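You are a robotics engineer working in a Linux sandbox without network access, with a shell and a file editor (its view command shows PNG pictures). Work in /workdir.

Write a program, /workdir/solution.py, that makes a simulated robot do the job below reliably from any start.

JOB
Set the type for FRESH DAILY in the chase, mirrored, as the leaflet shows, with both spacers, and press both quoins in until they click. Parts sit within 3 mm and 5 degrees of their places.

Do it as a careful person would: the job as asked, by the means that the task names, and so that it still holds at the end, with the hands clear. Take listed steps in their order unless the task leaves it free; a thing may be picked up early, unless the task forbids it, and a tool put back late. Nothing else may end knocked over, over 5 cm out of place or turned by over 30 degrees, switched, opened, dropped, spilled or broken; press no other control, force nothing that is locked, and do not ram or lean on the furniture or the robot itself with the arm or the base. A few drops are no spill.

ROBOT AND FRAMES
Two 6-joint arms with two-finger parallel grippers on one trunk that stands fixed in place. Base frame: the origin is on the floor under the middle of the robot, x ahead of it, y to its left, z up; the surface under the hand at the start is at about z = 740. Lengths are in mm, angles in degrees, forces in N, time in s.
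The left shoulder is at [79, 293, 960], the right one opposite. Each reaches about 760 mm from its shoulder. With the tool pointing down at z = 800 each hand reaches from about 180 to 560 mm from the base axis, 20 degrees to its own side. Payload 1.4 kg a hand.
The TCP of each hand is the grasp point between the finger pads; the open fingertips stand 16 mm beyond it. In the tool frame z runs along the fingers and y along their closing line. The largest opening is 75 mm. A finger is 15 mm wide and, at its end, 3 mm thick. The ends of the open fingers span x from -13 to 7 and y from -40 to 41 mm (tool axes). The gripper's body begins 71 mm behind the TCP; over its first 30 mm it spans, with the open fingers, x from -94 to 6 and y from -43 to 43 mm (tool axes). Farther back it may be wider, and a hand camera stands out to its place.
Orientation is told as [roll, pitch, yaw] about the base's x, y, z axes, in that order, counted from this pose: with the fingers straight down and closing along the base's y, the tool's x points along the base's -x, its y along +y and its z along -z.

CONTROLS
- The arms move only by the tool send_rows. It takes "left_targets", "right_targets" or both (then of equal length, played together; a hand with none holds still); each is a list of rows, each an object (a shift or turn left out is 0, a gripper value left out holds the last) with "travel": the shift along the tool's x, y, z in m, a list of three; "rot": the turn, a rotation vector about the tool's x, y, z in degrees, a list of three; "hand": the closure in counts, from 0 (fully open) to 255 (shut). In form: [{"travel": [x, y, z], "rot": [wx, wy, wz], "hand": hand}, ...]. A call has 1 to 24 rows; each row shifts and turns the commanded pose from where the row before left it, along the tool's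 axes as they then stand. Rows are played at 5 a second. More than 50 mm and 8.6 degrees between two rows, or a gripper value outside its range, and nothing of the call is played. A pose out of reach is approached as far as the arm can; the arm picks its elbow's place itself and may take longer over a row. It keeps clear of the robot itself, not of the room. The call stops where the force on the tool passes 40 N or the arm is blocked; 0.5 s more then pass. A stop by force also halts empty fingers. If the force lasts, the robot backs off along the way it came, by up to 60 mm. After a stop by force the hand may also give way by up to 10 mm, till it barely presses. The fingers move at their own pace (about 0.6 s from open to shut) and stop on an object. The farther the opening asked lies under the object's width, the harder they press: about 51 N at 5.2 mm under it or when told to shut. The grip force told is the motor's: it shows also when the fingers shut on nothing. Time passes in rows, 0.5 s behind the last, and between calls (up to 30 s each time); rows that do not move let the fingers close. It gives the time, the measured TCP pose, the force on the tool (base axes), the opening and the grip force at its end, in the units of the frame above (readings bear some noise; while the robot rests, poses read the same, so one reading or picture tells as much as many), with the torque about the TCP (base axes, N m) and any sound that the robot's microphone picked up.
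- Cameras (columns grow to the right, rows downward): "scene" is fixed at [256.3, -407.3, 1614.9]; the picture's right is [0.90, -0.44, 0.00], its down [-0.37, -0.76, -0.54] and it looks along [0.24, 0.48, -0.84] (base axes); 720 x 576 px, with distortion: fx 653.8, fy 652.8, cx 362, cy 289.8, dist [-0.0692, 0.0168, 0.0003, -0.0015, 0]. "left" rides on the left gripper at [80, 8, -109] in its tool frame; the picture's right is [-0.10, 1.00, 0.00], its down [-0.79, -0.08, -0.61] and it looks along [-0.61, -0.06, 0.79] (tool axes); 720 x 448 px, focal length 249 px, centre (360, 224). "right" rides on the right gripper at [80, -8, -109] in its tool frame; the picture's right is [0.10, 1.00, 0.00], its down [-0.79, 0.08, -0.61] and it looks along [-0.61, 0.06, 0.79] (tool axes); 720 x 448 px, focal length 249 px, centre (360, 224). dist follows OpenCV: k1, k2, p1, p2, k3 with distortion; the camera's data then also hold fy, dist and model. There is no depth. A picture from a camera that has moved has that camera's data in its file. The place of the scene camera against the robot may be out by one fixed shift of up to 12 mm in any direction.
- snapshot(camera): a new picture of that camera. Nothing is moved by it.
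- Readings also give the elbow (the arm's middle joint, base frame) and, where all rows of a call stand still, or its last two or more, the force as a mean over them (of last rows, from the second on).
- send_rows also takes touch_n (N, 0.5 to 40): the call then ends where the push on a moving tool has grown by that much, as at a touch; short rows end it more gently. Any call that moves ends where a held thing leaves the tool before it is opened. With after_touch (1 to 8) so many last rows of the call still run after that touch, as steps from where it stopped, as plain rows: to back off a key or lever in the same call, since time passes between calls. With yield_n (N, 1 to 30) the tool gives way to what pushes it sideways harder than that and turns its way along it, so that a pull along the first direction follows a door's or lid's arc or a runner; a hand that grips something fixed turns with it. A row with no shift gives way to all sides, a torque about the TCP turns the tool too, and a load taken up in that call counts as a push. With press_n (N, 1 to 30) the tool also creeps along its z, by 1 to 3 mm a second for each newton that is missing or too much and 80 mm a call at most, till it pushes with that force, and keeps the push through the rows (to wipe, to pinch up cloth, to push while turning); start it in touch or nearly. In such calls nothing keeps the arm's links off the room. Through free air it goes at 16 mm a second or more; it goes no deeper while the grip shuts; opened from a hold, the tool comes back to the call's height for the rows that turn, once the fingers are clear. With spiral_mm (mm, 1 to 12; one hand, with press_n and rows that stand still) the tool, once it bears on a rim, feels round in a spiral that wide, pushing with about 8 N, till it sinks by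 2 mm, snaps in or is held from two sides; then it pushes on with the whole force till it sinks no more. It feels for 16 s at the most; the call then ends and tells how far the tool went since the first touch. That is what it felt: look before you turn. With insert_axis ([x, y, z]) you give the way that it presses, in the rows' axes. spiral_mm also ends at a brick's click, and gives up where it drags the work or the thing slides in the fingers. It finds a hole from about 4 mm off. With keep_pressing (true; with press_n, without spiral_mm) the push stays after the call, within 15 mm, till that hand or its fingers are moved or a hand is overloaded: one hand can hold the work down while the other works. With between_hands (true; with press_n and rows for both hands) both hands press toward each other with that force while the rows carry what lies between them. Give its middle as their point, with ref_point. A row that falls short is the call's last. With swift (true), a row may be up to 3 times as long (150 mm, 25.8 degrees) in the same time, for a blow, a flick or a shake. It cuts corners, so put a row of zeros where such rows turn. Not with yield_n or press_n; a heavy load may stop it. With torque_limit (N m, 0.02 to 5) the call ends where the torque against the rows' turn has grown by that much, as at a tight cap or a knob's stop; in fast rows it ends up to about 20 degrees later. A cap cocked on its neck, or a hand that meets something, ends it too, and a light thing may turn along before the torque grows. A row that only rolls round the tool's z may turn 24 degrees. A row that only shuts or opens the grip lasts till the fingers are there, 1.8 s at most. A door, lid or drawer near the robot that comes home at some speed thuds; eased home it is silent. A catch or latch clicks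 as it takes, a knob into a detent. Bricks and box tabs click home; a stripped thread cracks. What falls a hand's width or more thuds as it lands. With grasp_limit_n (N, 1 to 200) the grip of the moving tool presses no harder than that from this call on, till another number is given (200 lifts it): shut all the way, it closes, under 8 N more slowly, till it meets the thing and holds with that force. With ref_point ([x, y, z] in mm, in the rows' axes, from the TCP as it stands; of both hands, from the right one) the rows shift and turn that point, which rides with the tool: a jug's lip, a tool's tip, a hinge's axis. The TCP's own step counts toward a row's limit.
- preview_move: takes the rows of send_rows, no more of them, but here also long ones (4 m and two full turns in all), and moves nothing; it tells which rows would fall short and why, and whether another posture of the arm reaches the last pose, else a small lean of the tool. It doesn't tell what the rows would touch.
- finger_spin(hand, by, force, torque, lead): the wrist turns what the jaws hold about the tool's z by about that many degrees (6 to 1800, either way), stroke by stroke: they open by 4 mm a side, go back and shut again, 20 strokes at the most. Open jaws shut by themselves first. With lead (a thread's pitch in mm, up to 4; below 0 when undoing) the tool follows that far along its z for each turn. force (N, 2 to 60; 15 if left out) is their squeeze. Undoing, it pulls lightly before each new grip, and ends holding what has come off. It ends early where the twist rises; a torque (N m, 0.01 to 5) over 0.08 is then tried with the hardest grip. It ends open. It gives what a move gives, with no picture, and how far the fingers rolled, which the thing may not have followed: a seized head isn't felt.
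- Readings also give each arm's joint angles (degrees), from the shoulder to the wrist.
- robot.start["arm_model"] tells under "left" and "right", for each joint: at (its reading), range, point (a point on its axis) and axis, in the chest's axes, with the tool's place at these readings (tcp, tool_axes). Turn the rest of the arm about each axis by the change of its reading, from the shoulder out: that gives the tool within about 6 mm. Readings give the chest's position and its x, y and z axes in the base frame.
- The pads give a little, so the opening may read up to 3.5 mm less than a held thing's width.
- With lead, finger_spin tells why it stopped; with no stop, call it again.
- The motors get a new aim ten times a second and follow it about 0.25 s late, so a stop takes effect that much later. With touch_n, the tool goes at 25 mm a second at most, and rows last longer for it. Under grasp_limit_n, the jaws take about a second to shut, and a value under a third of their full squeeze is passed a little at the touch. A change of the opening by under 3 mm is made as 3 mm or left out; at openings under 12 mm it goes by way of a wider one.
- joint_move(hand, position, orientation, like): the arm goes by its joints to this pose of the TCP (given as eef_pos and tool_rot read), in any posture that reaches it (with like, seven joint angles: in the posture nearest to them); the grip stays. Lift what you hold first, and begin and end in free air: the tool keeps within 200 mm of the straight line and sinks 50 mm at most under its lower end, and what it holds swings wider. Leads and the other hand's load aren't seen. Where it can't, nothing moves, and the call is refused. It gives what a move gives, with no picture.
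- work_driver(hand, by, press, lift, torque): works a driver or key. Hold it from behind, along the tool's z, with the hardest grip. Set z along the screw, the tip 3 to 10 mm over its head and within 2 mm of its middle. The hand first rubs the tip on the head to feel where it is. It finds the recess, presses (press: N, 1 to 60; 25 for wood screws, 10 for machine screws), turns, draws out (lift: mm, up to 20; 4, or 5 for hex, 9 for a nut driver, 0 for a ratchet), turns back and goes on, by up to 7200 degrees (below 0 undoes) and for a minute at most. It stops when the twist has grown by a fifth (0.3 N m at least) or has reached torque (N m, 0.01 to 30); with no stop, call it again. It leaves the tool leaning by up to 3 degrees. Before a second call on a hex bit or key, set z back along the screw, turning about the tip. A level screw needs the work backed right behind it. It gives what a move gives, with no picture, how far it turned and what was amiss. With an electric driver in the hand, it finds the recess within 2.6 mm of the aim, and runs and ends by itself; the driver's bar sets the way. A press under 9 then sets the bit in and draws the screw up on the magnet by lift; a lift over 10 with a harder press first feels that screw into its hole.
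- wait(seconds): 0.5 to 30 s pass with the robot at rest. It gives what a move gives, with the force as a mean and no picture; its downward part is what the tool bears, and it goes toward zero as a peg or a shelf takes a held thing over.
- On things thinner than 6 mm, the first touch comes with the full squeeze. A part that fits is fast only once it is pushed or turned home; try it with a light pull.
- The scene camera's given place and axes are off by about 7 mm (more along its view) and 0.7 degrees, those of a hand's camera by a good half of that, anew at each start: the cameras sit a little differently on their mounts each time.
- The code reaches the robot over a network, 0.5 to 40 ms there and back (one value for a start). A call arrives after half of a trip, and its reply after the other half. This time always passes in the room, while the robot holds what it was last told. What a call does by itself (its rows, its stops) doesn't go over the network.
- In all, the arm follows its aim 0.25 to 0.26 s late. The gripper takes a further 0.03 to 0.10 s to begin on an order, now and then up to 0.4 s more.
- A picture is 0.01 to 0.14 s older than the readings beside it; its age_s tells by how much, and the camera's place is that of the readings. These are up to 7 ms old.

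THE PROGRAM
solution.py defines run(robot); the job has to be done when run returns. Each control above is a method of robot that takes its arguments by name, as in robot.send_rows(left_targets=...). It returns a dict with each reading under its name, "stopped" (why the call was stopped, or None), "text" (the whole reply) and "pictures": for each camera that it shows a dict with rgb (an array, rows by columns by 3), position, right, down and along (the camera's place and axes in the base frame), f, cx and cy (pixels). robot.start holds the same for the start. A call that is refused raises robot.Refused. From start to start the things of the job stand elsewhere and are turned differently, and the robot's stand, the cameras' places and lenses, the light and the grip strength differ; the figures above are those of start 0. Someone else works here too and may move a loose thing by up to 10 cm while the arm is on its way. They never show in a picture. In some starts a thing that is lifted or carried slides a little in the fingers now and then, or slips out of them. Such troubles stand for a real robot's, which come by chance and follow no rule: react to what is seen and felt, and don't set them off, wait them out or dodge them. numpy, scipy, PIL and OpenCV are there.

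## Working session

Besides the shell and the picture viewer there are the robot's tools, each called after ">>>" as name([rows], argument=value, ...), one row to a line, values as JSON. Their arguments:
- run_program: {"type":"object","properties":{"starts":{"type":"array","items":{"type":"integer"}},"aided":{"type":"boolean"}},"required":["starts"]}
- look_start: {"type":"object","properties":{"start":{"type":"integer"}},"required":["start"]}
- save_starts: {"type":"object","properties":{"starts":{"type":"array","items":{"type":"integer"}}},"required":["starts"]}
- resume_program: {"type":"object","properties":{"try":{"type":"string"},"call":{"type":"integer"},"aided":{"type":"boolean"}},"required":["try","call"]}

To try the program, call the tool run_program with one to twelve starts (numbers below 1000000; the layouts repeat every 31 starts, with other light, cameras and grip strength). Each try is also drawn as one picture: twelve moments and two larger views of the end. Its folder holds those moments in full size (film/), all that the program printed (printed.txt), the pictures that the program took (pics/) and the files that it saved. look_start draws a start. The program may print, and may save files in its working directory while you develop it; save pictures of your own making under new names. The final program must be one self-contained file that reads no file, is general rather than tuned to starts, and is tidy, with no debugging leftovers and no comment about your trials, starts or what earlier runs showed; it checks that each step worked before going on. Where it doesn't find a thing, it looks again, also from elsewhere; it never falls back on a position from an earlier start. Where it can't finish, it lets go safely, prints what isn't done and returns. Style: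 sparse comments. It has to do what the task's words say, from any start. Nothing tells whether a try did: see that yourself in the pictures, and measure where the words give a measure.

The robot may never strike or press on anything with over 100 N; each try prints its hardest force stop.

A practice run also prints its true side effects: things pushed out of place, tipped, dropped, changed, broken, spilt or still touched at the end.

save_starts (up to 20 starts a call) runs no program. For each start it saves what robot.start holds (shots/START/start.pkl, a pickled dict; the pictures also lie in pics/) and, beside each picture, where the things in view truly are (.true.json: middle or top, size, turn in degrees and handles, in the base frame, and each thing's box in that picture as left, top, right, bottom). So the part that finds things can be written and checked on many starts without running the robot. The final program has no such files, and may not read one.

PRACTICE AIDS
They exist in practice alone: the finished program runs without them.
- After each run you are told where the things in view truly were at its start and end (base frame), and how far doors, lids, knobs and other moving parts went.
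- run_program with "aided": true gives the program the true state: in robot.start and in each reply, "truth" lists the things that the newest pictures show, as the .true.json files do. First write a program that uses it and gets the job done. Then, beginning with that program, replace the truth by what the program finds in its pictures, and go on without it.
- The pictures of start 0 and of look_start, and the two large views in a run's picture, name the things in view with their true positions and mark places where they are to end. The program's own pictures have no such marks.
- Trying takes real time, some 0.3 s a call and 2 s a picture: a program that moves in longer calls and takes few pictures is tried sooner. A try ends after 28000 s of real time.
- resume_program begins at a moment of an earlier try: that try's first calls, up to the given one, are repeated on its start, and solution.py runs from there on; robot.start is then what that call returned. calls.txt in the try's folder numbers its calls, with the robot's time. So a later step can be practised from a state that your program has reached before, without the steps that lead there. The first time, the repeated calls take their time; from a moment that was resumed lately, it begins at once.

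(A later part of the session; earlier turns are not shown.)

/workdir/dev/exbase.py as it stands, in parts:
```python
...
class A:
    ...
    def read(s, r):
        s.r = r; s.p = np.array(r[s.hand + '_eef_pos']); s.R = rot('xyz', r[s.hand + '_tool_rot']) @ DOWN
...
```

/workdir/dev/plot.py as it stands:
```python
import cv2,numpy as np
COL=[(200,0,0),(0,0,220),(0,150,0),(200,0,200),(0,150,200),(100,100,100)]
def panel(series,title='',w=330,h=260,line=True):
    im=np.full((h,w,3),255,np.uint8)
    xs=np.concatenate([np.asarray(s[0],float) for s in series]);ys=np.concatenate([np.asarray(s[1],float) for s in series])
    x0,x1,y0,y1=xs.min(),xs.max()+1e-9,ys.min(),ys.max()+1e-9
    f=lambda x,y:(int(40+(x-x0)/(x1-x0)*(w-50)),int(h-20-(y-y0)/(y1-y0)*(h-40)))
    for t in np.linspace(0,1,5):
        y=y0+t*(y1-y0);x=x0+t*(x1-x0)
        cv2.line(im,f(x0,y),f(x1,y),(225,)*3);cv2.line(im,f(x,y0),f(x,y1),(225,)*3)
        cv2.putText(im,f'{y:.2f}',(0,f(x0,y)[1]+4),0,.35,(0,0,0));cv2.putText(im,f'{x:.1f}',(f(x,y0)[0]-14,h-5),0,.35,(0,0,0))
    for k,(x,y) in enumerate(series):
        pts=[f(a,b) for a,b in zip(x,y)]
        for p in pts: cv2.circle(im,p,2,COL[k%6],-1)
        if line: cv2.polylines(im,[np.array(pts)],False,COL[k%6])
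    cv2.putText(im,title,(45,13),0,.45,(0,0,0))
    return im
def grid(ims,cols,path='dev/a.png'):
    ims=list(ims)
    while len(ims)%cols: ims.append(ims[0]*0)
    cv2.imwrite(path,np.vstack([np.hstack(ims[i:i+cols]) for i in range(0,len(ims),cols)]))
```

View /workdir/dev/a.png

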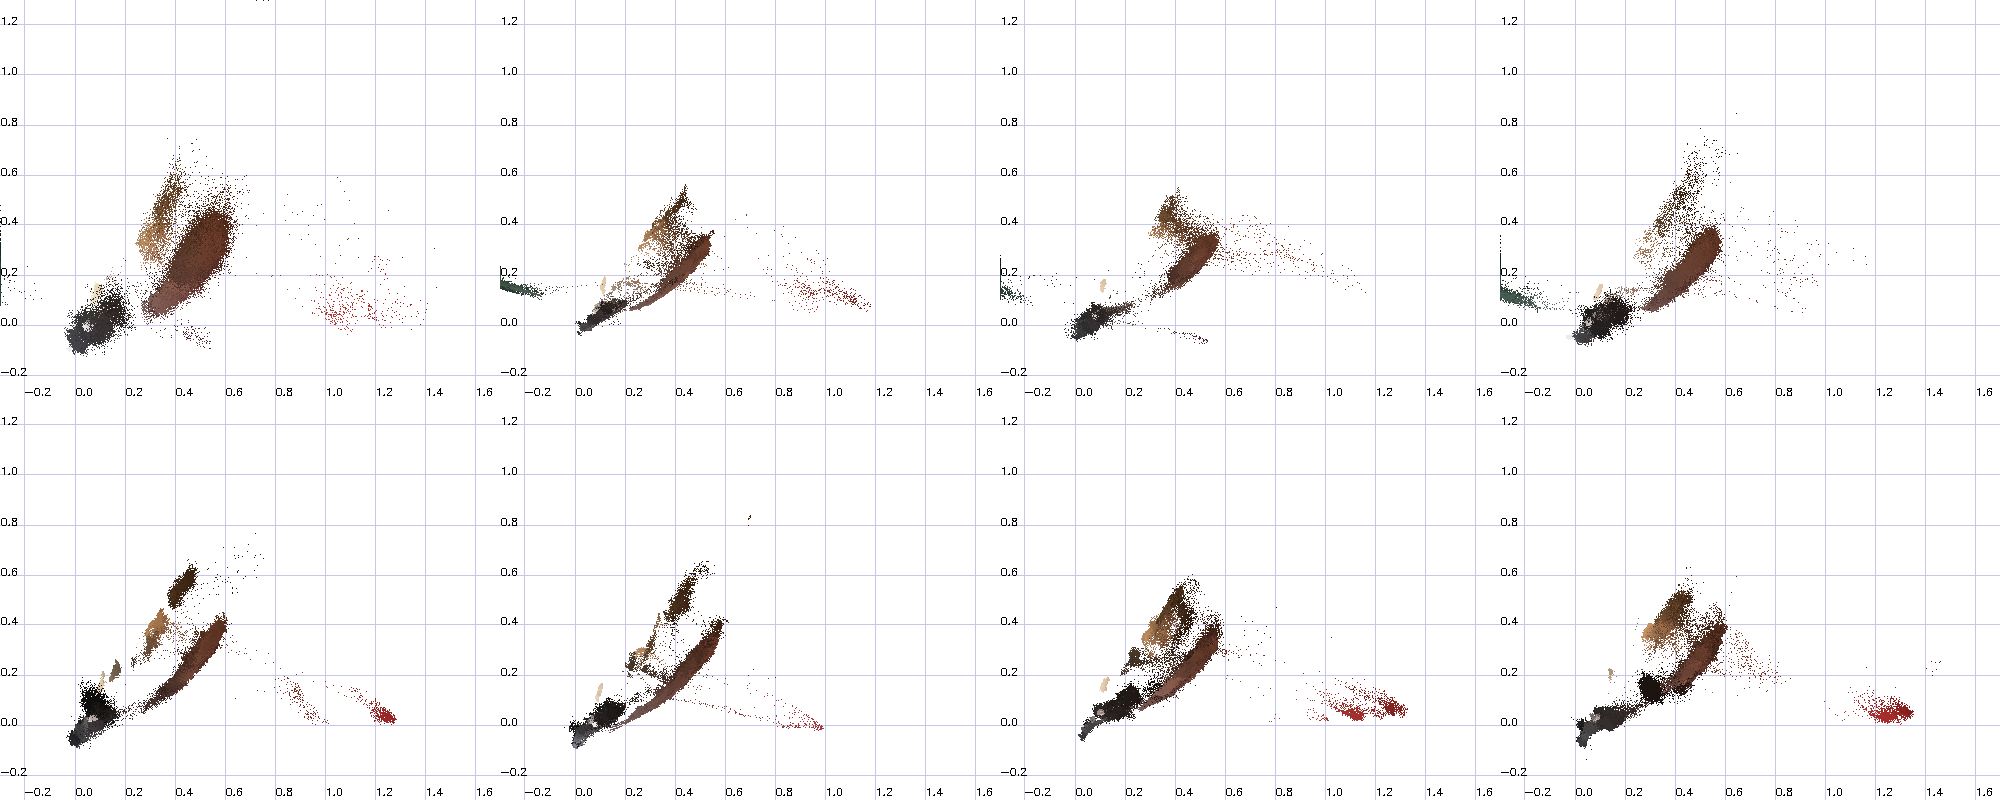

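```bash
mkdir -p /workdir/src; cd /workdir; cat > src/10_geom.py <<'E'
"""Sets FRESH DAILY in the chase and locks it with the two quoins.

Lengths are in mm, angles in degrees, poses are 4 x 4 matrices in the base frame.
"""
import itertools

import cv2
import numpy as np
from scipy.spatial.transform import Rotation

TABLE = 740.0
UP = np.array([0.0, 0.0, 1.0])


# ---------------------------------------------------------------- poses

def turn(axis, degrees):
    a = np.radians(degrees)
    i, j = {"x": (1, 2), "y": (2, 0), "z": (0, 1)}[axis]
    T = np.zeros(np.shape(a) + (4, 4)) + np.eye(4)
    T[..., i, i] = T[..., j, j] = np.cos(a)
    T[..., j, i], T[..., i, j] = np.sin(a), -np.sin(a)
    return T


def shift(x=0.0, y=0.0, z=0.0):
    p = np.stack(np.broadcast_arrays(x, y, z), -1)
    T = np.zeros(p.shape[:-1] + (4, 4)) + np.eye(4)
    T[..., :3, 3] = p
    return T


def frame(R, p):
    T = shift(*p)
    T[:3, :3] = R
    return T


inv = np.linalg.inv


def norm(v):
    return np.linalg.norm(v, axis=-1)


def unit(v):
    return v / np.maximum(norm(v), 1e-9)[..., None]


def ramp(x, zero, one):
    return np.clip((x - zero) / (one - zero), 0, 1)


def carry(T, points):
    return points @ np.swapaxes(T[..., :3, :3], -1, -2) + T[..., None, :3, 3]


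def moved(T, step):
    """T shifted by step[:3] and turned about its own origin by step[3:], in base axes."""
    return frame(Rotation.from_rotvec(step[3:], degrees=True).as_matrix() @ T[:3, :3], T[:3, 3] + step[:3])


def between(A, B):
    """The step that takes A to B."""
    return np.r_[B[:3, 3] - A[:3, 3], Rotation.from_matrix(B[:3, :3] @ A[:3, :3].T).as_rotvec(degrees=True)]


def blend(A, B, t):
    return moved(A, t * between(A, B))


def heading(v):
    return np.degrees(np.arctan2(v[..., 1], v[..., 0]))


def stiffness(sigmas, axes=np.eye(3), pivot=np.zeros(3)):
    """Information matrix of a pose that is known to these sigmas along the axes, at the pivot."""
    M = np.kron(np.eye(2), axes.T)
    M[:3, 3:] = axes.T @ np.radians(np.cross(np.eye(3), pivot).T)
    M /= np.array(sigmas, float)[:, None]
    return M.T @ M


# ---------------------------------------------------------------- arm kinematics

SIDE = {"left": 1.0, "right": -1.0}
DOWN = np.diag([-1.0, 1.0, -1.0, 1.0])
UPPER_ARM, FOREARM, FOREARM_BEND, WRIST_DROP, SHOULDER_OUT = 264.0, 252.24, 13.76, 74.0, 20.0
WRIST_TO_TCP = np.array([44.0, 0.0, 166.3])
JOINT_RANGE = np.array([[-148, -88, 2, -88, 2, -118], [173, 118, 175, 88, 178, 118]], float)


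def shoulder(side):
    return np.array([60.0, 300.0 * side, 960.0])


def forward(side, q):
    return (shift(*shoulder(side)) @ turn("z", -side * q[..., 0]) @ shift(x=SHOULDER_OUT)
            @ turn("y", q[..., 1]) @ shift(z=UPPER_ARM)
            @ turn("y", q[..., 2] - FOREARM_BEND) @ shift(z=FOREARM)
            @ turn("y", q[..., 3] + FOREARM_BEND - 180) @ shift(z=-WRIST_DROP)
            @ turn("x", side * (q[..., 4] - 90)) @ turn("z", side * q[..., 5]) @ DOWN @ shift(*WRIST_TO_TCP))


def inverse(side, T):
    """Joint angles for tool poses, and how much farther the arm could stretch."""
    wrist = T[..., :3, 3] - T[..., :3, :3] @ WRIST_TO_TCP - shoulder(side)
    azimuth = heading(wrist)
    local = turn("z", -azimuth) @ T
    pitch = np.arctan2(-local[..., 0, 2], -local[..., 2, 2])
    swing = np.degrees(np.arcsin(np.clip(local[..., 1, 2], -1, 1)))
    roll = heading((turn("x", -swing) @ turn("y", -np.degrees(pitch)) @ local @ DOWN)[..., :3, 0])
    out = norm(wrist[..., :2]) - SHOULDER_OUT + WRIST_DROP * np.sin(pitch)
    up = wrist[..., 2] + WRIST_DROP * np.cos(pitch)
    span = np.hypot(out, up)
    bend = np.arccos(np.clip((span ** 2 - UPPER_ARM ** 2 - FOREARM ** 2) / (2 * UPPER_ARM * FOREARM), -1, 1))
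    lift = np.degrees(np.arctan2(out, up) - np.arctan2(FOREARM * np.sin(bend), UPPER_ARM + FOREARM * np.cos(bend)))
    elbow = np.degrees(bend) + FOREARM_BEND
    q = [-side * azimuth, lift, elbow, np.degrees(pitch) + 180 - lift - elbow, 90 + side * swing, side * roll]
    return np.stack(q, -1), UPPER_ARM + FOREARM - span


def jacobian(side, q, tool=np.eye(4)):
    """Step of a frame that rides with the tool for one degree of each joint."""
    poses = forward(side, q + np.vstack([np.zeros(6), 0.01 * np.eye(6)])) @ tool
    return np.array([between(poses[0], T) for T in poses[1:]]).T * 100


E
cat > src/20_shapes.py <<'E'
# ---------------------------------------------------------------- shapes

WOOD, RED, DARK, BRIGHT = range(4)


def planes_of(lo, hi):
    return np.c_[np.vstack([np.eye(3), -np.eye(3)]), np.r_[-np.array(hi), lo]]


class Shape:
    """Edge samples to match with pictures, and convex solids that hide what lies behind them."""

    def __init__(self, half=(0, 0, 0), symmetries=()):
        self.half = np.array(half, float)
        self.symmetries = [np.eye(4)] + [turn(axis, 180) for axis in symmetries]
        self.points, self.tangents = np.zeros((0, 3)), np.zeros((0, 3))
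        self.normals, self.across = np.zeros((0, 2, 3)), np.zeros((0, 2, 3))
        self.material, self.weights = np.zeros(0, int), np.zeros((0, 3))
        self.solids = np.zeros((0, 6, 4))

    def add_samples(self, points, **values):
        """across leads over the two faces at an edge; weights are for the first, the second or both in view."""
        for name, value in dict(values, points=points).items():
            old = getattr(self, name)
            setattr(self, name, np.concatenate([old, np.broadcast_to(value, (len(points),) + old.shape[1:])]))

    def add_edge(self, a, b, normals, across, material, weights):
        a, b = np.array(a, float), np.array(b, float)
        length = norm(b - a)
        count = max(1, int((length - 1) / 2.5))
        along = length / 2 + (np.arange(count) - (count - 1) / 2) * 2.5
        self.add_samples(a + along[:, None] * unit(b - a), tangents=unit(b - a), normals=normals,
                         across=across, material=material, weights=weights)

    def add_solid(self, planes):
        self.solids = np.concatenate([self.solids, [planes]])

    def add_box(self, lo, hi, material, crease):
        self.add_solid(planes_of(lo, hi))
        ends, axes = np.array([lo, hi], float), np.eye(3)
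        size = ends[1] - ends[0]
        for (i, j), si, sj in itertools.product(((0, 1), (0, 2), (1, 2)), (0, 1), (0, 1)):
            edge = ends.copy()
            edge[:, i], edge[:, j] = ends[si, i], ends[sj, j]
            n, m = axes[i] * (2 * si - 1), axes[j] * (2 * sj - 1)
            self.add_edge(*edge, (n, m), (-m * size[j], -n * size[i]), material, (1, 1, crease))
        return self


def arc(x, y, rx, ry, start, end):
    return [(x + rx * np.cos(a), y + ry * np.sin(a)) for a in np.radians(np.linspace(start, end, 25))]


def stem(x):
    return [(x, -15), (x, 15)]


# Each letter's block width and the middle lines of its strokes, as seen on the block (mirrored).
TYPE_CASE = {
    "F": (22, [stem(6.5), [(9, 12.5), (-9, 12.5)], [(9, 0), (-6, 0)]]),
    "R": (26, [stem(8.5), [(11, 12.5), *arc(-1, 6.25, 7.5, 6.25, 90, 270), (11, 0)], [(0, 0), (-9.5, -14)]]),
    "E": (24, [stem(7.5), [(10, 12.5), (-10, 12.5)], [(10, 0), (-7, 0)], [(10, -12.5), (-10, -12.5)]]),
    "S": (24, [arc(0, 6.25, 7.5, 6.25, 150, -90), arc(0, -6.25, 7.5, 6.25, 90, 330)]),
    "H": (28, [stem(9.5), stem(-9.5), [(12, 0), (-12, 0)]]),
    "D": (27, [stem(9), [(11.5, 12.5), *arc(3, 0, 12, 12.5, 90, 270), (11.5, -12.5)]]),
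    "A": (30, [[(0, 14.3), (11, -14.3)], [(0, 14.3), (-11, -14.3)], [(7, -5), (-7, -5)]]),
    "I": (15, [stem(0)]),
    "L": (22, [stem(6.5), [(9, -12.5), (-9, -12.5)]]),
    "Y": (30, [[(0, 0), (0, -15)], [(0, -1), (11.3, 14.3)], [(0, -1), (-11.3, 14.3)]]),
    "P": (26, [stem(8.5), [(11, 12.5), *arc(-1, 5.5, 7.5, 7, 90, 270), (11, -1.5)]]),
    "T": (26, [stem(0), [(11, 12.5), (-11, 12.5)]]),
}
RELIEF = 3.0


def glyph_picture(strokes):
    """The glyph at 10 pixels a millimetre; columns run along the block's x and rows along its y."""
    picture = np.zeros((481, 481), np.uint8)
    for stroke in strokes:
        line = np.array(stroke, float)[:, ::-1] * [1, -1]
        steps = unit(np.diff(line, axis=0))
        side = unit(np.vstack([steps, steps[-1:]]) + np.vstack([steps[:1], steps]))[:, ::-1] * [2.5, -2.5]
        outline = np.vstack([line + side, (line - side)[::-1]])
        cv2.fillPoly(picture, [np.int32(np.round((outline + 24) * 160))], 1, shift=4)
    return picture


def letter_shape(name):
    width, strokes = TYPE_CASE[name]
    shape = Shape((18, width / 2, 14), "z" if name in "SHI" else "")
    shape.add_box(-shape.half, shape.half - RELIEF * UP, WOOD, 0.7)
    shape.glyph = glyph_picture(strokes)
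    for contour in cv2.findContours(shape.glyph, cv2.RETR_LIST, cv2.CHAIN_APPROX_NONE)[0]:
        line = np.c_[contour[:, 0] / 10 - 24, np.full(len(contour), 14.0)]
        ahead, behind = unit(np.roll(line, -10, 0) - line), unit(line - np.roll(line, 10, 0))
        keep = np.flatnonzero((ahead * behind).sum(1) > 0.93)[::16]
        tangents = unit(ahead + behind)[keep]
        outward = np.cross(UP, tangents)
        for sign in (1, -1):
            face = np.broadcast_to(sign * UP, outward.shape)
            shape.add_samples(line[keep] - (sign < 0) * RELIEF * UP, tangents=tangents,
                              normals=np.stack([face, outward], 1), across=np.stack([-outward, -face], 1) * 5,
                              material=RED, weights=(1, 0.5, 0) if sign > 0 else (0, 0.7, 0))
    return shape


def bar_shape(half, material):
    shape = Shape(half, "xyz")
    return shape.add_box(-shape.half, shape.half, material, 0.6)


BOSS = 1.5


def quoin_shape():
    shape = Shape((19, 9, 12), "z")
    return shape.add_box(-shape.half, shape.half - BOSS * UP, BRIGHT, 1)


BED, RIM = 7.0, 17.0
CHASE_OUT, CHASE_IN = (63.5, 97.4), (47.5, 81.3)
END_NOTCH, SIDE_NOTCH = (9.8, 88.0), (53.3, -46.7, -62.5)


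def chase_shape():
    (a, b), (c, d), (e, f), (g, h, k) = CHASE_OUT, CHASE_IN, END_NOTCH, SIDE_NOTCH
    shape = Shape((a, b, RIM))
    walls = [(0, f, b), (e, d, b), (c, h, b), (g, -b, b), (c, -b, k), (0, -b, -d)]
    for (x, y0, y1), s in itertools.product(walls, (1, -1)):
        shape.add_solid(planes_of((min(s * x, s * a), y0, 0), (max(s * x, s * a), y1, RIM)))
    inner = [(e, f), (e, d), (c, d), (c, h), (g, h), (g, k), (c, k), (c, -d)]
    inner += [(-x, y) for x, y in reversed(inner)]
    for outline in ([(a, b), (-a, b), (-a, -b), (a, -b)], inner):
        for p, q in zip(outline, outline[1:] + outline[:1]):
            out = np.cross(unit(np.r_[np.subtract(q, p), 0]), UP)
            shape.add_edge((*p, RIM), (*q, RIM), (UP, out), (-10 * out, -10 * UP), DARK,
                           (1, 0, 0.2 if outline is inner else 0.8))
            if outline is inner:
                shape.add_edge((*p, BED), (*q, BED), (-UP, out), (-10 * out, 10 * UP), DARK, (0, 0.8, 0))
    return shape


SHAPES = {name: letter_shape(name) for name in TYPE_CASE}
SHAPES.update({"long spacer": bar_shape((9, 65.5, 6.5), BRIGHT), "short spacer": bar_shape((51, 7, 6.5), DARK),
               "quoin": quoin_shape(), "chase": chase_shape()})

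# Sections of a finger in tool axes: z, x of its front and back, y of its pad and outside from the opening.
FINGER = np.array([[16, 5.5, -5.4, 0, 1.6], [10, 5.5, -11, 0, 2.8], [4, 5.5, -16.5, 0, 3.9],
                   [-6, 5.5, -25.6, 0, 6.2], [-13, 5.5, -32, 0, 9.1], [-29, 5.5, -46.8, 0.8, 16],
                   [-44, 5.5, -68, 1.8, 23.5], [-58, 5.5, -94, 2.7, 31]])


def hand_shape(opening):
    shape = Shape()
    shape.add_solid(planes_of((-94, -48, -190), (7, 48, -58)))
    for side in (1, -1):
        z, front, back, pad, outside = FINGER.T
        pad, outside = side * (opening / 2 + pad), side * (opening / 2 + outside)
        rails = [np.c_[front, pad, z], np.c_[front, outside, z], np.c_[back, outside, z], np.c_[back, pad, z]]
        for i in range(len(FINGER) - 1):
            ring = np.array([rail[i] for rail in rails])
            runs = np.array([rail[i + 1] for rail in rails]) - ring
            sides = np.roll(ring, -1, 0) - ring
            normals = unit(side * np.cross(runs, sides))
            shape.add_solid(np.vstack([np.c_[normals, -(normals * ring).sum(1)], (0, 0, 1, -z[i]), (0, 0, -1, z[i + 1])]))
            for k in (1, 3) if i < 5 else (1,):
                shape.add_edge(ring[k], ring[k] + runs[k], normals[[k - 1, k]], (-sides[k - 1], sides[k]), DARK, (1, 0, 0))
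            if i == 0:
                for k in (0, 3):
                    shape.add_edge(ring[k], ring[k] + sides[k], (normals[k], UP), (runs[k], -normals[k]), DARK, (1, 0, 0))
    return shape


class Thing:
    """A shape at a pose. With info set, a fit may move it against that stiffness."""

    def __init__(self, kind, pose, shape=None):
        self.kind, self.pose, self.shape = kind, pose, shape or SHAPES[kind]
        self.info = None
        self.support = self.seen = 0.0

    @property
    def place(self):
        return self.pose[:3, 3]

    def solids(self):
        return self.shape.solids @ inv(self.pose)


E
cat > src/30_view.py <<'E'
# ---------------------------------------------------------------- pictures and model fitting

TABLE_COLOUR = np.array([100.0, 60.0, 45.0], np.float32)
CONTRAST = np.array([[0.35, 0.45, 0.2], [0.9, -1.8, 0.9], [0.8, 0, -0.8]], np.float32) / TABLE_COLOUR


def tones(colour):
    """Redness, warmth and brightness of colours that are balanced on the table."""
    r, g, b = np.moveaxis(np.log(np.maximum(colour, 0) + 3), -1, 0)
    return r - 2 * g + b, r - b, g - np.log(63)


def likeness(colour, material):
    red, warm, light = tones(colour)
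    if material == WOOD:
        return ramp(red, 0.22, -0.02) * ramp(warm, 0.2, 0.6)
    if material == RED:
        return ramp(red, 0.15, 0.9)
    if material == DARK:
        return ramp(warm, 0.65, 0.2) * ramp(light, 1.0, 0.0)
    return ramp(light, -0.2, 0.9) * ramp(warm, 0.8, 0.35)


def colour_balance(rgb):
    colour = cv2.blur(rgb.astype(np.float32), (3, 3))[::3, ::3].reshape(-1, 3)
    red, warm, _ = tones(colour)
    table = colour[(warm > 0.4) & (red > 0) & (red < 0.5)]
    return TABLE_COLOUR / np.median(table, 0) if len(table) > 500 else np.ones(3, np.float32)


def sample(image, pixels):
    grid = np.ascontiguousarray(pixels, np.float32).reshape(len(pixels), -1, 2)
    values = cv2.remap(image, grid, None, cv2.INTER_LINEAR, borderMode=cv2.BORDER_REPLICATE)
    return values.reshape(pixels.shape[:-1] + image.shape[2:])


def hidden(points, eye, solids, margin):
    """Which points lie behind or within the margin of the convex solids, seen from the eye."""
    result = np.zeros(len(points), bool)
    for planes in solids:
        at_eye = planes[:, :3] @ eye + planes[:, 3] - margin
        at_points = planes[:, :3] @ points.T + planes[:, 3:] - margin
        near = np.flatnonzero((at_points[at_eye > 0] < 0).all(0))
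        if len(near):
            a, b = at_points[:, near], at_eye[:, None]
            crossing = a / (a - b + 1e-9)
            result[near] |= np.where(a > 0, crossing, 0).max(0) < np.where(b > 0, crossing, 1).min(0)
    return result


class View:
    """A picture, its camera's pose and the hands that stand in its way."""

    def __init__(self, picture, balance=None):
        own = colour_balance(picture["rgb"])
        balance = own if balance is None else balance * own[1] / balance[1]
        self.image = cv2.GaussianBlur(picture["rgb"] * balance.astype(np.float32), (0, 0), 0.6)
        axes = np.array([picture["right"], picture["down"], picture["along"]]).T
        self.pose = frame(Rotation.from_matrix(axes).as_matrix(), picture["position"])
        self.focal = np.array([picture["f"], picture.get("fy", picture["f"])])
        self.centre = np.array([picture["cx"], picture["cy"]]) - 0.5
        self.distortion = picture.get("dist")
        self.hands = []
        self.info = None

    @property
    def place(self):
        return self.pose[:3, 3]

    def project(self, points):
        local = (points - self.place) @ self.pose[:3, :3]
        flat = np.clip(local[..., :2] / np.maximum(local[..., 2:], 1e-3), -3, 3)
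        if self.distortion is not None:
            k1, k2, p1, p2, k3 = self.distortion
            r = (flat ** 2).sum(-1, keepdims=True)
            flat = flat * (1 + r * (k1 + r * (k2 + r * k3)) + 2 * flat @ [[p2], [p1]]) + r * [p2, p1]
        return flat * self.focal + self.centre

    def inside(self, pixels, border=3):
        return ((pixels > border) & (pixels < np.array(self.image.shape[1::-1]) - 1 - border)).all(-1)

    def sees(self, points, things=(), margin=1.0):
        flat = points.reshape(-1, 3)
        seen = self.inside(self.project(flat))
        for thing in (*self.hands, *things):
            seen[seen] = ~hidden(flat[seen], self.place, thing.solids(), margin)
        return seen.reshape(points.shape[:-1])

    def colours(self, points):
        return sample(self.image, self.project(points))

    def sharpness(self, point):
        """Pixels to a level millimetre at the point, the worse way."""
        pixels = self.project(point + np.array([[0, 0, 0], [1, 0, 0], [0, 1, 0]]))
        return np.linalg.svd(pixels[1:] - pixels[0], compute_uv=False)[1]


class Outline:
    """The edges of one thing that one view shows."""

    def __init__(self, view, thing, others):
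        self.view, self.thing = view, thing
        shape, R = thing.shape, thing.pose[:3, :3]
        points = carry(thing.pose, shape.points)
        facing = np.einsum("nfk,nk->nf", shape.normals, (view.place - points) @ R) > 0
        case = facing @ [1, 2] - 1
        upward = shape.normals @ R[2]
        rows = np.arange(len(points))
        face = np.where(case == 2, upward.argmax(1), case)
        weight = np.where(case < 0, 0, shape.weights[rows, case])
        weight[(case == 2) & (upward.max(1) < 0.7)] = 0
        if thing.kind == "quoin":
            weight[upward[rows, face] < 0.3] *= 0.3  # its upright faces mirror the table
        keep = weight > 0
        keep[keep] = ~hidden(points[keep], view.place, thing.solids(), -0.1)
        near = [o for o in others if o is not thing and self.may_hide(o)]
        keep[keep] = view.inside(view.project(points[keep])) if thing in view.hands else view.sees(points[keep], near)
        points, rows, face, weight = points[keep], rows[keep], face[keep], weight[keep]
        self.points, self.tangents, self.material = shape.points[rows], shape.tangents[rows], shape.material[rows]
        self.crease = case[rows] == 2
        pixels = view.project(points)
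        run = view.project(points + self.tangents @ R.T) - pixels
        normal = unit(run)[:, ::-1] * [1, -1]
        first, second = (((view.project(points + 0.1 * shape.across[rows, f] @ R.T) - pixels) * normal).sum(1) * 10
                         for f in (face, 1 - face))
        self.outward = -np.sign(first)
        narrow = np.where(self.crease, np.minimum(abs(first), abs(second)), abs(first))
        clear = np.where((self.material == RED) | (thing in view.hands), 1, 0.1 + 0.9 * ramp(narrow, 1.5, 4))
        self.weight = weight * clear * np.minimum(1, norm(run))

    def may_hide(self, other):
        a, b = self.thing.place - self.view.place, other.place - self.view.place
        reach = norm(self.thing.shape.half) / norm(a) + norm(other.shape.half) / norm(b)
        return norm(unit(a) - unit(b)) < 1.1 * reach

    def search(self, reach):
        """Find each edge in the picture within so many pixels of where it should be."""
        view, pose = self.view, self.thing.pose
        pixels = view.project(carry(pose, self.points))
        run = unit(view.project(carry(pose, self.points + 0.1 * self.tangents)) - pixels)
        self.normal = run[:, ::-1] * [1, -1] * self.outward[:, None]
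        offsets = np.arange(-reach - 2, reach + 2.1, 0.5)
        line = pixels[:, None] + self.normal[:, None] * offsets[:, None]
        profile = sum(sample(view.image, line + run[:, None] * along) for along in (-1.5, -0.5, 0.5, 1.5)) / 4
        contrast = profile @ CONTRAST.T
        slope = norm(contrast[:, 4:-2] - contrast[:, 2:-4])
        like = np.zeros(profile.shape[:2])
        for material in np.unique(self.material):
            like[self.material == material] = likeness(profile[self.material == material], material)
        light = np.log(contrast[..., 0] + 0.1)
        step = np.where(self.crease[:, None], (light[:, :-8] - light[:, 8:]) * (0.2 + like[:, :-8]),
                        like[:, :-8] - like[:, 8:] + 0.15 * like[:, :-8])
        before, peak, after = slope[:, :-2], slope[:, 1:-1], slope[:, 2:]
        quality = (peak >= before) * (peak > after) * np.sqrt(peak / (contrast[:, 4:-4, 0] + 0.3)) * np.clip(step, 0, 0.7)
        best = np.arange(len(pixels)), np.argmax(quality * np.exp(-(offsets[4:-4] / reach) ** 2), 1)
        before, peak, after = before[best], peak[best], after[best]
        offset = offsets[4:-4][best[1]] + np.clip(0.25 * (after - before) / (2 * peak - before - after + 1e-6), -1, 1)
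        self.found = pixels + self.normal * offset[:, None]
        self.trust = ramp(quality[best], 0.02, 0.2)

    def misses(self, points):
        return ((self.view.project(points) - self.found) * self.normal).sum(-1)


def adjust(views, things, others=(), reaches=(6, 4, 2.5, 1.5)):
    """Move the views and things that have info set until the things' edges lie on those in the pictures."""
    free = [x for x in (*views, *things) if x.info is not None]
    slot = {x: slice(6 * i, 6 * i + 6) for i, x in enumerate(free)}
    priors = {x: x.pose for x in free}
    outlines = []
    for count, reach in enumerate(reaches):
        if count in (0, len(reaches) - 2):
            outlines = [Outline(view, thing, [*things, *others]) for view in views for thing in things]
            outlines = [o for o in outlines if len(o.points)]
        for outline in outlines:
            outline.search(reach)
        for scale in (0.5, 0.3, 0.25) if free else ():
            H, g = np.zeros((6 * len(free),) * 2), np.zeros(6 * len(free))
            for x in free:
                H[slot[x], slot[x]], g[slot[x]] = x.info, x.info @ between(priors[x], x.pose)
            for o in outlines:
                points = carry(o.thing.pose, o.points)
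                miss, *nudged = o.misses(points + 0.01 * np.eye(4, 3, -1)[:, None])
                slope = (nudged - miss).T * 100
                weight = o.weight * o.trust / (1 + (miss / (scale * reach)) ** 2) ** 2 / max(1, reach / 3)
                parts = [(slot[x], sign * np.c_[slope, np.radians(np.cross(points - x.place, slope))])
                         for x, sign in ((o.thing, 1), (o.view, -1)) if x in slot]
                for a, A in parts:
                    g[a] += A.T @ (weight * miss)
                    for b, B in parts:
                        H[a, b] += A.T @ (weight[:, None] * B)
            step = -np.linalg.solve(H, g)
            for x in free:
                x.pose = moved(x.pose, step[slot[x]])
    for thing in things:
        own = [o for o in outlines if o.thing is thing]
        thing.seen = sum(o.weight.sum() for o in own)
        hits = sum(o.weight @ ((abs(o.misses(carry(thing.pose, o.points))) < 0.8) & (o.trust > 0.15)) for o in own)
        thing.support = hits / max(thing.seen, 1e-6)
    for x in free:
        x.info = None


E
cat > dev/lib.py <<'E'
import glob,pickle,json,sys,time
sys.path.insert(0,'/workdir/dev')
for _f in sorted(glob.glob('/workdir/src/*.py')): exec(compile(open(_f).read(),_f,'exec'))
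np.set_printoptions(suppress=True,precision=2,linewidth=200)
from plot import grid,panel
def draw(view,things,sc=3,crop=None,others=()):
    im=cv2.resize((view.image*[1,1.05,1.05])[...,::-1].clip(0,255).astype(np.uint8),None,fx=sc,fy=sc,interpolation=cv2.INTER_CUBIC)
    for t in things:
        o=Outline(view,t,[*things,*others])
        if not len(o.points): continue
        o.search(1.5);P=carry(t.pose,o.points);m=o.misses(P)
        for u,w,tr,e in zip(view.project(P),o.weight,o.trust,m):
            cv2.circle(im,tuple(int(round(a)) for a in((u+.5)*sc-.5)),1 if w>.3 else 0,(0,255,0) if abs(e)<.8 and tr>.15 else (255,0,255),-1)
    if crop: im=im[int(crop[1]*sc):int(crop[3]*sc),int(crop[0]*sc):int(crop[2]*sc)]
    return im
def readpose(r,h): return frame(Rotation.from_euler('xyz',r[h+'_tool_rot'],degrees=True).as_matrix(),r[h+'_eef_pos'])@DOWN
def kind_of(n): return n.split()[1].upper() if n.startswith('letter') else {'spring quoin':'quoin'}.get(n,n)
def true_thing(t):
    k=kind_of(t['name'])
    if k not in SHAPES: return None
    T=shift(*t['centre'][:2],np.mean(t['foot_top_z']))@turn('z',t['yaw']+90)
    if k=='quoin' and t['tilt']>45: T=T@turn('x',-90)
    return Thing(k,T)
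E
cat > dev/t.py <<'E'
from lib import *
out=[];ims=[]
for s in range(31):
  d=pickle.load(open(f'shots/{s}/start.pkl','rb'))
  for h in SIDE:
    T=readpose(d,h);q=np.delete(d[h+'_joint angles'],2)
    if s==0: print(between(T,forward(SIDE[h],q)),inverse(SIDE[h],T)[0]-q)
    v=View(d['pictures'][h]);v.pose=inv(T)@v.pose;m0=v.pose
    hand=Thing('hand',np.eye(4),hand_shape(75.0));v.hands=[hand];v.info=stiffness([3,3,3,.3,.3,.3])
    adjust([v],[hand],reaches=(14,10,6,4,2.5,1.5));out.append(np.r_[between(m0,v.pose),hand.support])
    if s in (0,) : ims.append(draw(v,[hand],3.5,(150,170,580,340)))
out=np.array(out);print(out[::2].mean(0),out[1::2].mean(0),out.std(0));grid(ims,1)
E
python3 dev/t.py
```

```text
[-0.49  0.49 -0.04 -0.04  0.01 -0.  ] [ 0.07  0.14 -0.2   0.06  0.04  0.07]
[-0.21  0.17  0.16  0.06  0.02 -0.01] [-0.02  0.04 -0.01  0.01  0.06 -0.02]
[-0.15  0.87  1.42 -0.04 -0.01 -0.    0.43] [-0.36  0.35  1.19 -0.   -0.03 -0.01  0.43] [2.85 2.04 1.65 0.05 0.05 0.06 0.07]
```

View /workdir/dev/a.png

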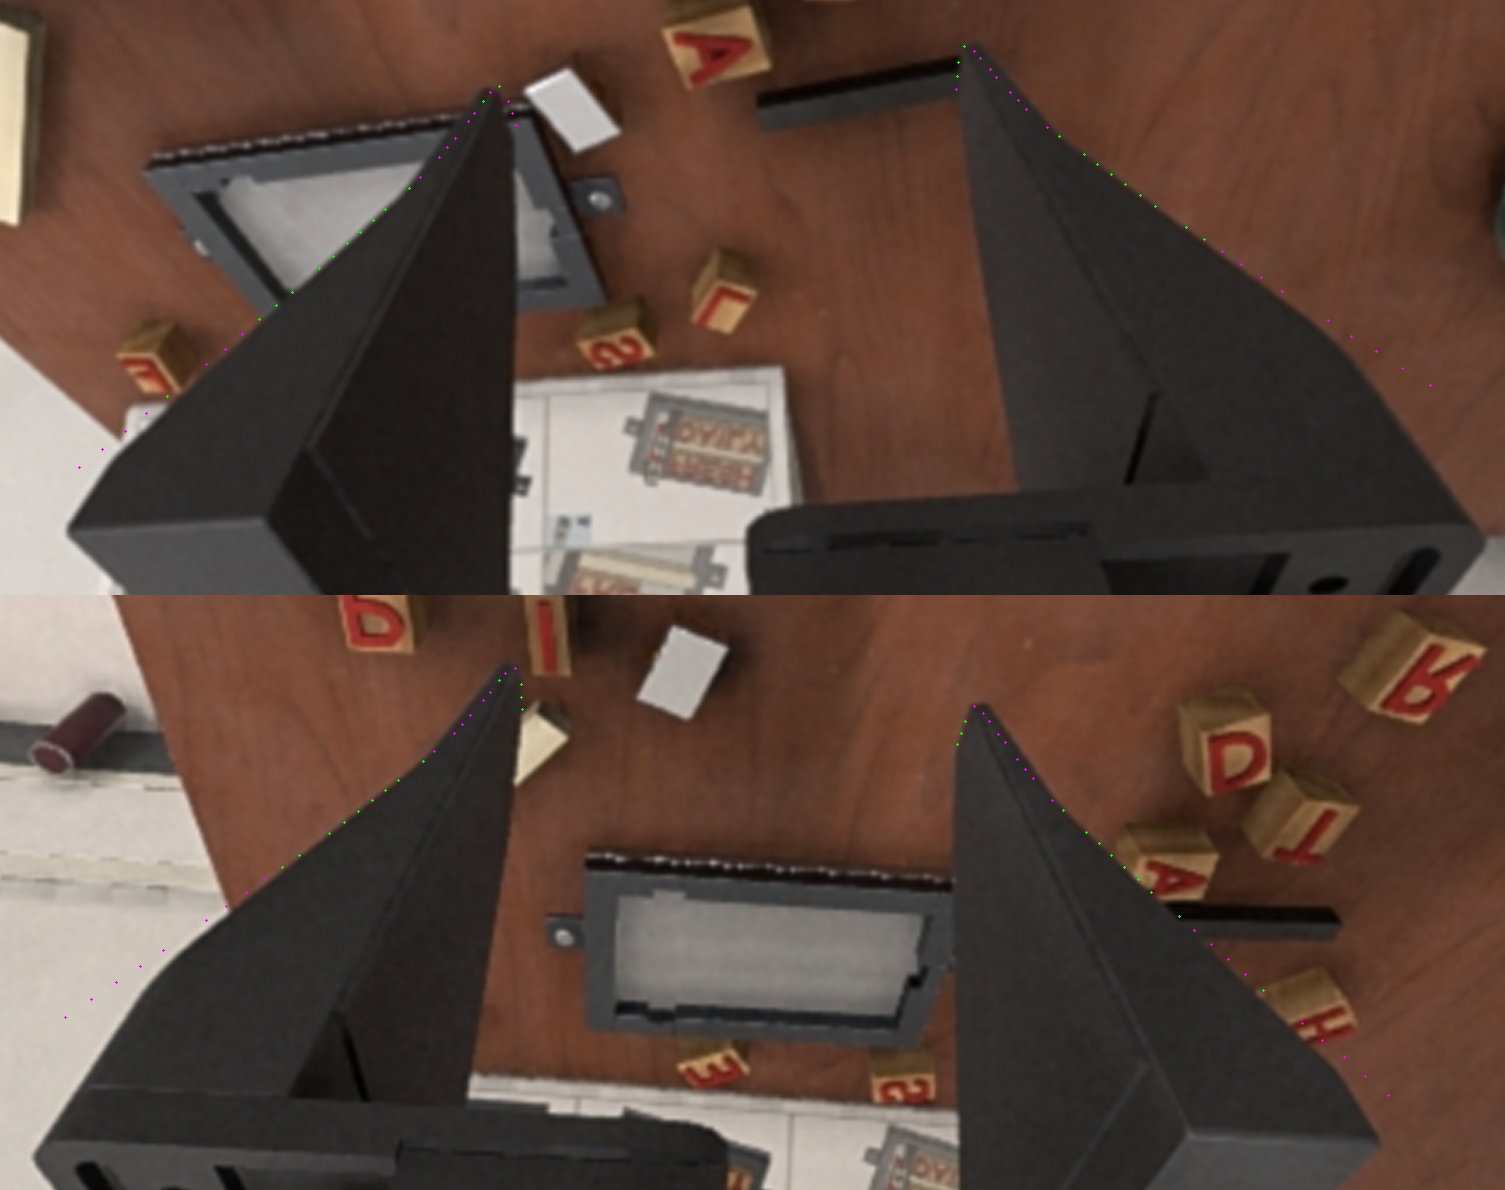

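```bash
cd /workdir; ls; ls src dev runs; wc -l src/*; cat src/10_geom.py
```

```text
dev
pics
runs
shots
solution.py
src
start0
dev:
a.png
b.png
ba.py
ba2.py
ex1.py
ex2.py
ex3.py
exbase.py
glyph.py
glyphs.pkl
kin.py
kin0.py
lay.py
lib.py
m0.png
m1.png
m2.png
m3.png
m4.png
meas.py
mont.py
plot.py
poses5.pkl
rect.py
t.py

runs:
003_start3
004_start28
005_start28
006_start20
006_start3
007_start20
007_start3
008_start0

src:
10_geom.py
20_shapes.py
30_view.py
  128 src/10_geom.py
  189 src/20_shapes.py
  203 src/30_view.py
  520 total
"""Sets FRESH DAILY in the chase and locks it with the two quoins.

Lengths are in mm, angles in degrees, poses are 4 x 4 matrices in the base frame.
"""
import itertools

import cv2
import numpy as np
from scipy.spatial.transform import Rotation

TABLE = 740.0
UP = np.array([0.0, 0.0, 1.0])


# ---------------------------------------------------------------- poses

def turn(axis, degrees):
    a = np.radians(degrees)
    i, j = {"x": (1, 2), "y": (2, 0), "z": (0, 1)}[axis]
    T = np.zeros(np.shape(a) + (4, 4)) + np.eye(4)
    T[..., i, i] = T[..., j, j] = np.cos(a)
    T[..., j, i], T[..., i, j] = np.sin(a), -np.sin(a)
    return T


def shift(x=0.0, y=0.0, z=0.0):
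    p = np.stack(np.broadcast_arrays(x, y, z), -1)
    T = np.zeros(p.shape[:-1] + (4, 4)) + np.eye(4)
    T[..., :3, 3] = p
    return T


def frame(R, p):
    T = shift(*p)
    T[:3, :3] = R
    return T


inv = np.linalg.inv


def norm(v):
    return np.linalg.norm(v, axis=-1)


def unit(v):
    return v / np.maximum(norm(v), 1e-9)[..., None]


def ramp(x, zero, one):
    return np.clip((x - zero) / (one - zero), 0, 1)


def carry(T, points):
    return points @ np.swapaxes(T[..., :3, :3], -1, -2) + T[..., None, :3, 3]


def moved(T, step):
    """T shifted by step[:3] and turned about its own origin by step[3:], in base axes."""
    return frame(Rotation.from_rotvec(step[3:], degrees=True).as_matrix() @ T[:3, :3], T[:3, 3] + step[:3])


def between(A, B):
    """The step that takes A to B."""
    return np.r_[B[:3, 3] - A[:3, 3], Rotation.from_matrix(B[:3, :3] @ A[:3, :3].T).as_rotvec(degrees=True)]


def blend(A, B, t):
    return moved(A, t * between(A, B))


def heading(v):
    return np.degrees(np.arctan2(v[..., 1], v[..., 0]))


def stiffness(sigmas, axes=np.eye(3), pivot=np.zeros(3)):
    """Information matrix of a pose that is known to these sigmas along the axes, at the pivot."""
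    M = np.kron(np.eye(2), axes.T)
    M[:3, 3:] = axes.T @ np.radians(np.cross(np.eye(3), pivot).T)
    M /= np.array(sigmas, float)[:, None]
    return M.T @ M


# ---------------------------------------------------------------- arm kinematics

SIDE = {"left": 1.0, "right": -1.0}
DOWN = np.diag([-1.0, 1.0, -1.0, 1.0])
UPPER_ARM, FOREARM, FOREARM_BEND, WRIST_DROP, SHOULDER_OUT = 264.0, 252.24, 13.76, 74.0, 20.0
WRIST_TO_TCP = np.array([44.0, 0.0, 166.3])
JOINT_RANGE = np.array([[-148, -88, 2, -88, 2, -118], [173, 118, 175, 88, 178, 118]], float)


def shoulder(side):
    return np.array([60.0, 300.0 * side, 960.0])


def forward(side, q):
    return (shift(*shoulder(side)) @ turn("z", -side * q[..., 0]) @ shift(x=SHOULDER_OUT)
            @ turn("y", q[..., 1]) @ shift(z=UPPER_ARM)
            @ turn("y", q[..., 2] - FOREARM_BEND) @ shift(z=FOREARM)
            @ turn("y", q[..., 3] + FOREARM_BEND - 180) @ shift(z=-WRIST_DROP)
            @ turn("x", side * (q[..., 4] - 90)) @ turn("z", side * q[..., 5]) @ DOWN @ shift(*WRIST_TO_TCP))


def inverse(side, T):
    """Joint angles for tool poses, and how much farther the arm could stretch."""
    wrist = T[..., :3, 3] - T[..., :3, :3] @ WRIST_TO_TCP - shoulder(side)
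    azimuth = heading(wrist)
    local = turn("z", -azimuth) @ T
    pitch = np.arctan2(-local[..., 0, 2], -local[..., 2, 2])
    swing = np.degrees(np.arcsin(np.clip(local[..., 1, 2], -1, 1)))
    roll = heading((turn("x", -swing) @ turn("y", -np.degrees(pitch)) @ local @ DOWN)[..., :3, 0])
    out = norm(wrist[..., :2]) - SHOULDER_OUT + WRIST_DROP * np.sin(pitch)
    up = wrist[..., 2] + WRIST_DROP * np.cos(pitch)
    span = np.hypot(out, up)
    bend = np.arccos(np.clip((span ** 2 - UPPER_ARM ** 2 - FOREARM ** 2) / (2 * UPPER_ARM * FOREARM), -1, 1))
    lift = np.degrees(np.arctan2(out, up) - np.arctan2(FOREARM * np.sin(bend), UPPER_ARM + FOREARM * np.cos(bend)))
    elbow = np.degrees(bend) + FOREARM_BEND
    q = [-side * azimuth, lift, elbow, np.degrees(pitch) + 180 - lift - elbow, 90 + side * swing, side * roll]
    return np.stack(q, -1), UPPER_ARM + FOREARM - span


def jacobian(side, q, tool=np.eye(4)):
    """Step of a frame that rides with the tool for one degree of each joint."""
    poses = forward(side, q + np.vstack([np.zeros(6), 0.01 * np.eye(6)])) @ tool
    return np.array([between(poses[0], T) for T in poses[1:]]).T * 100
```

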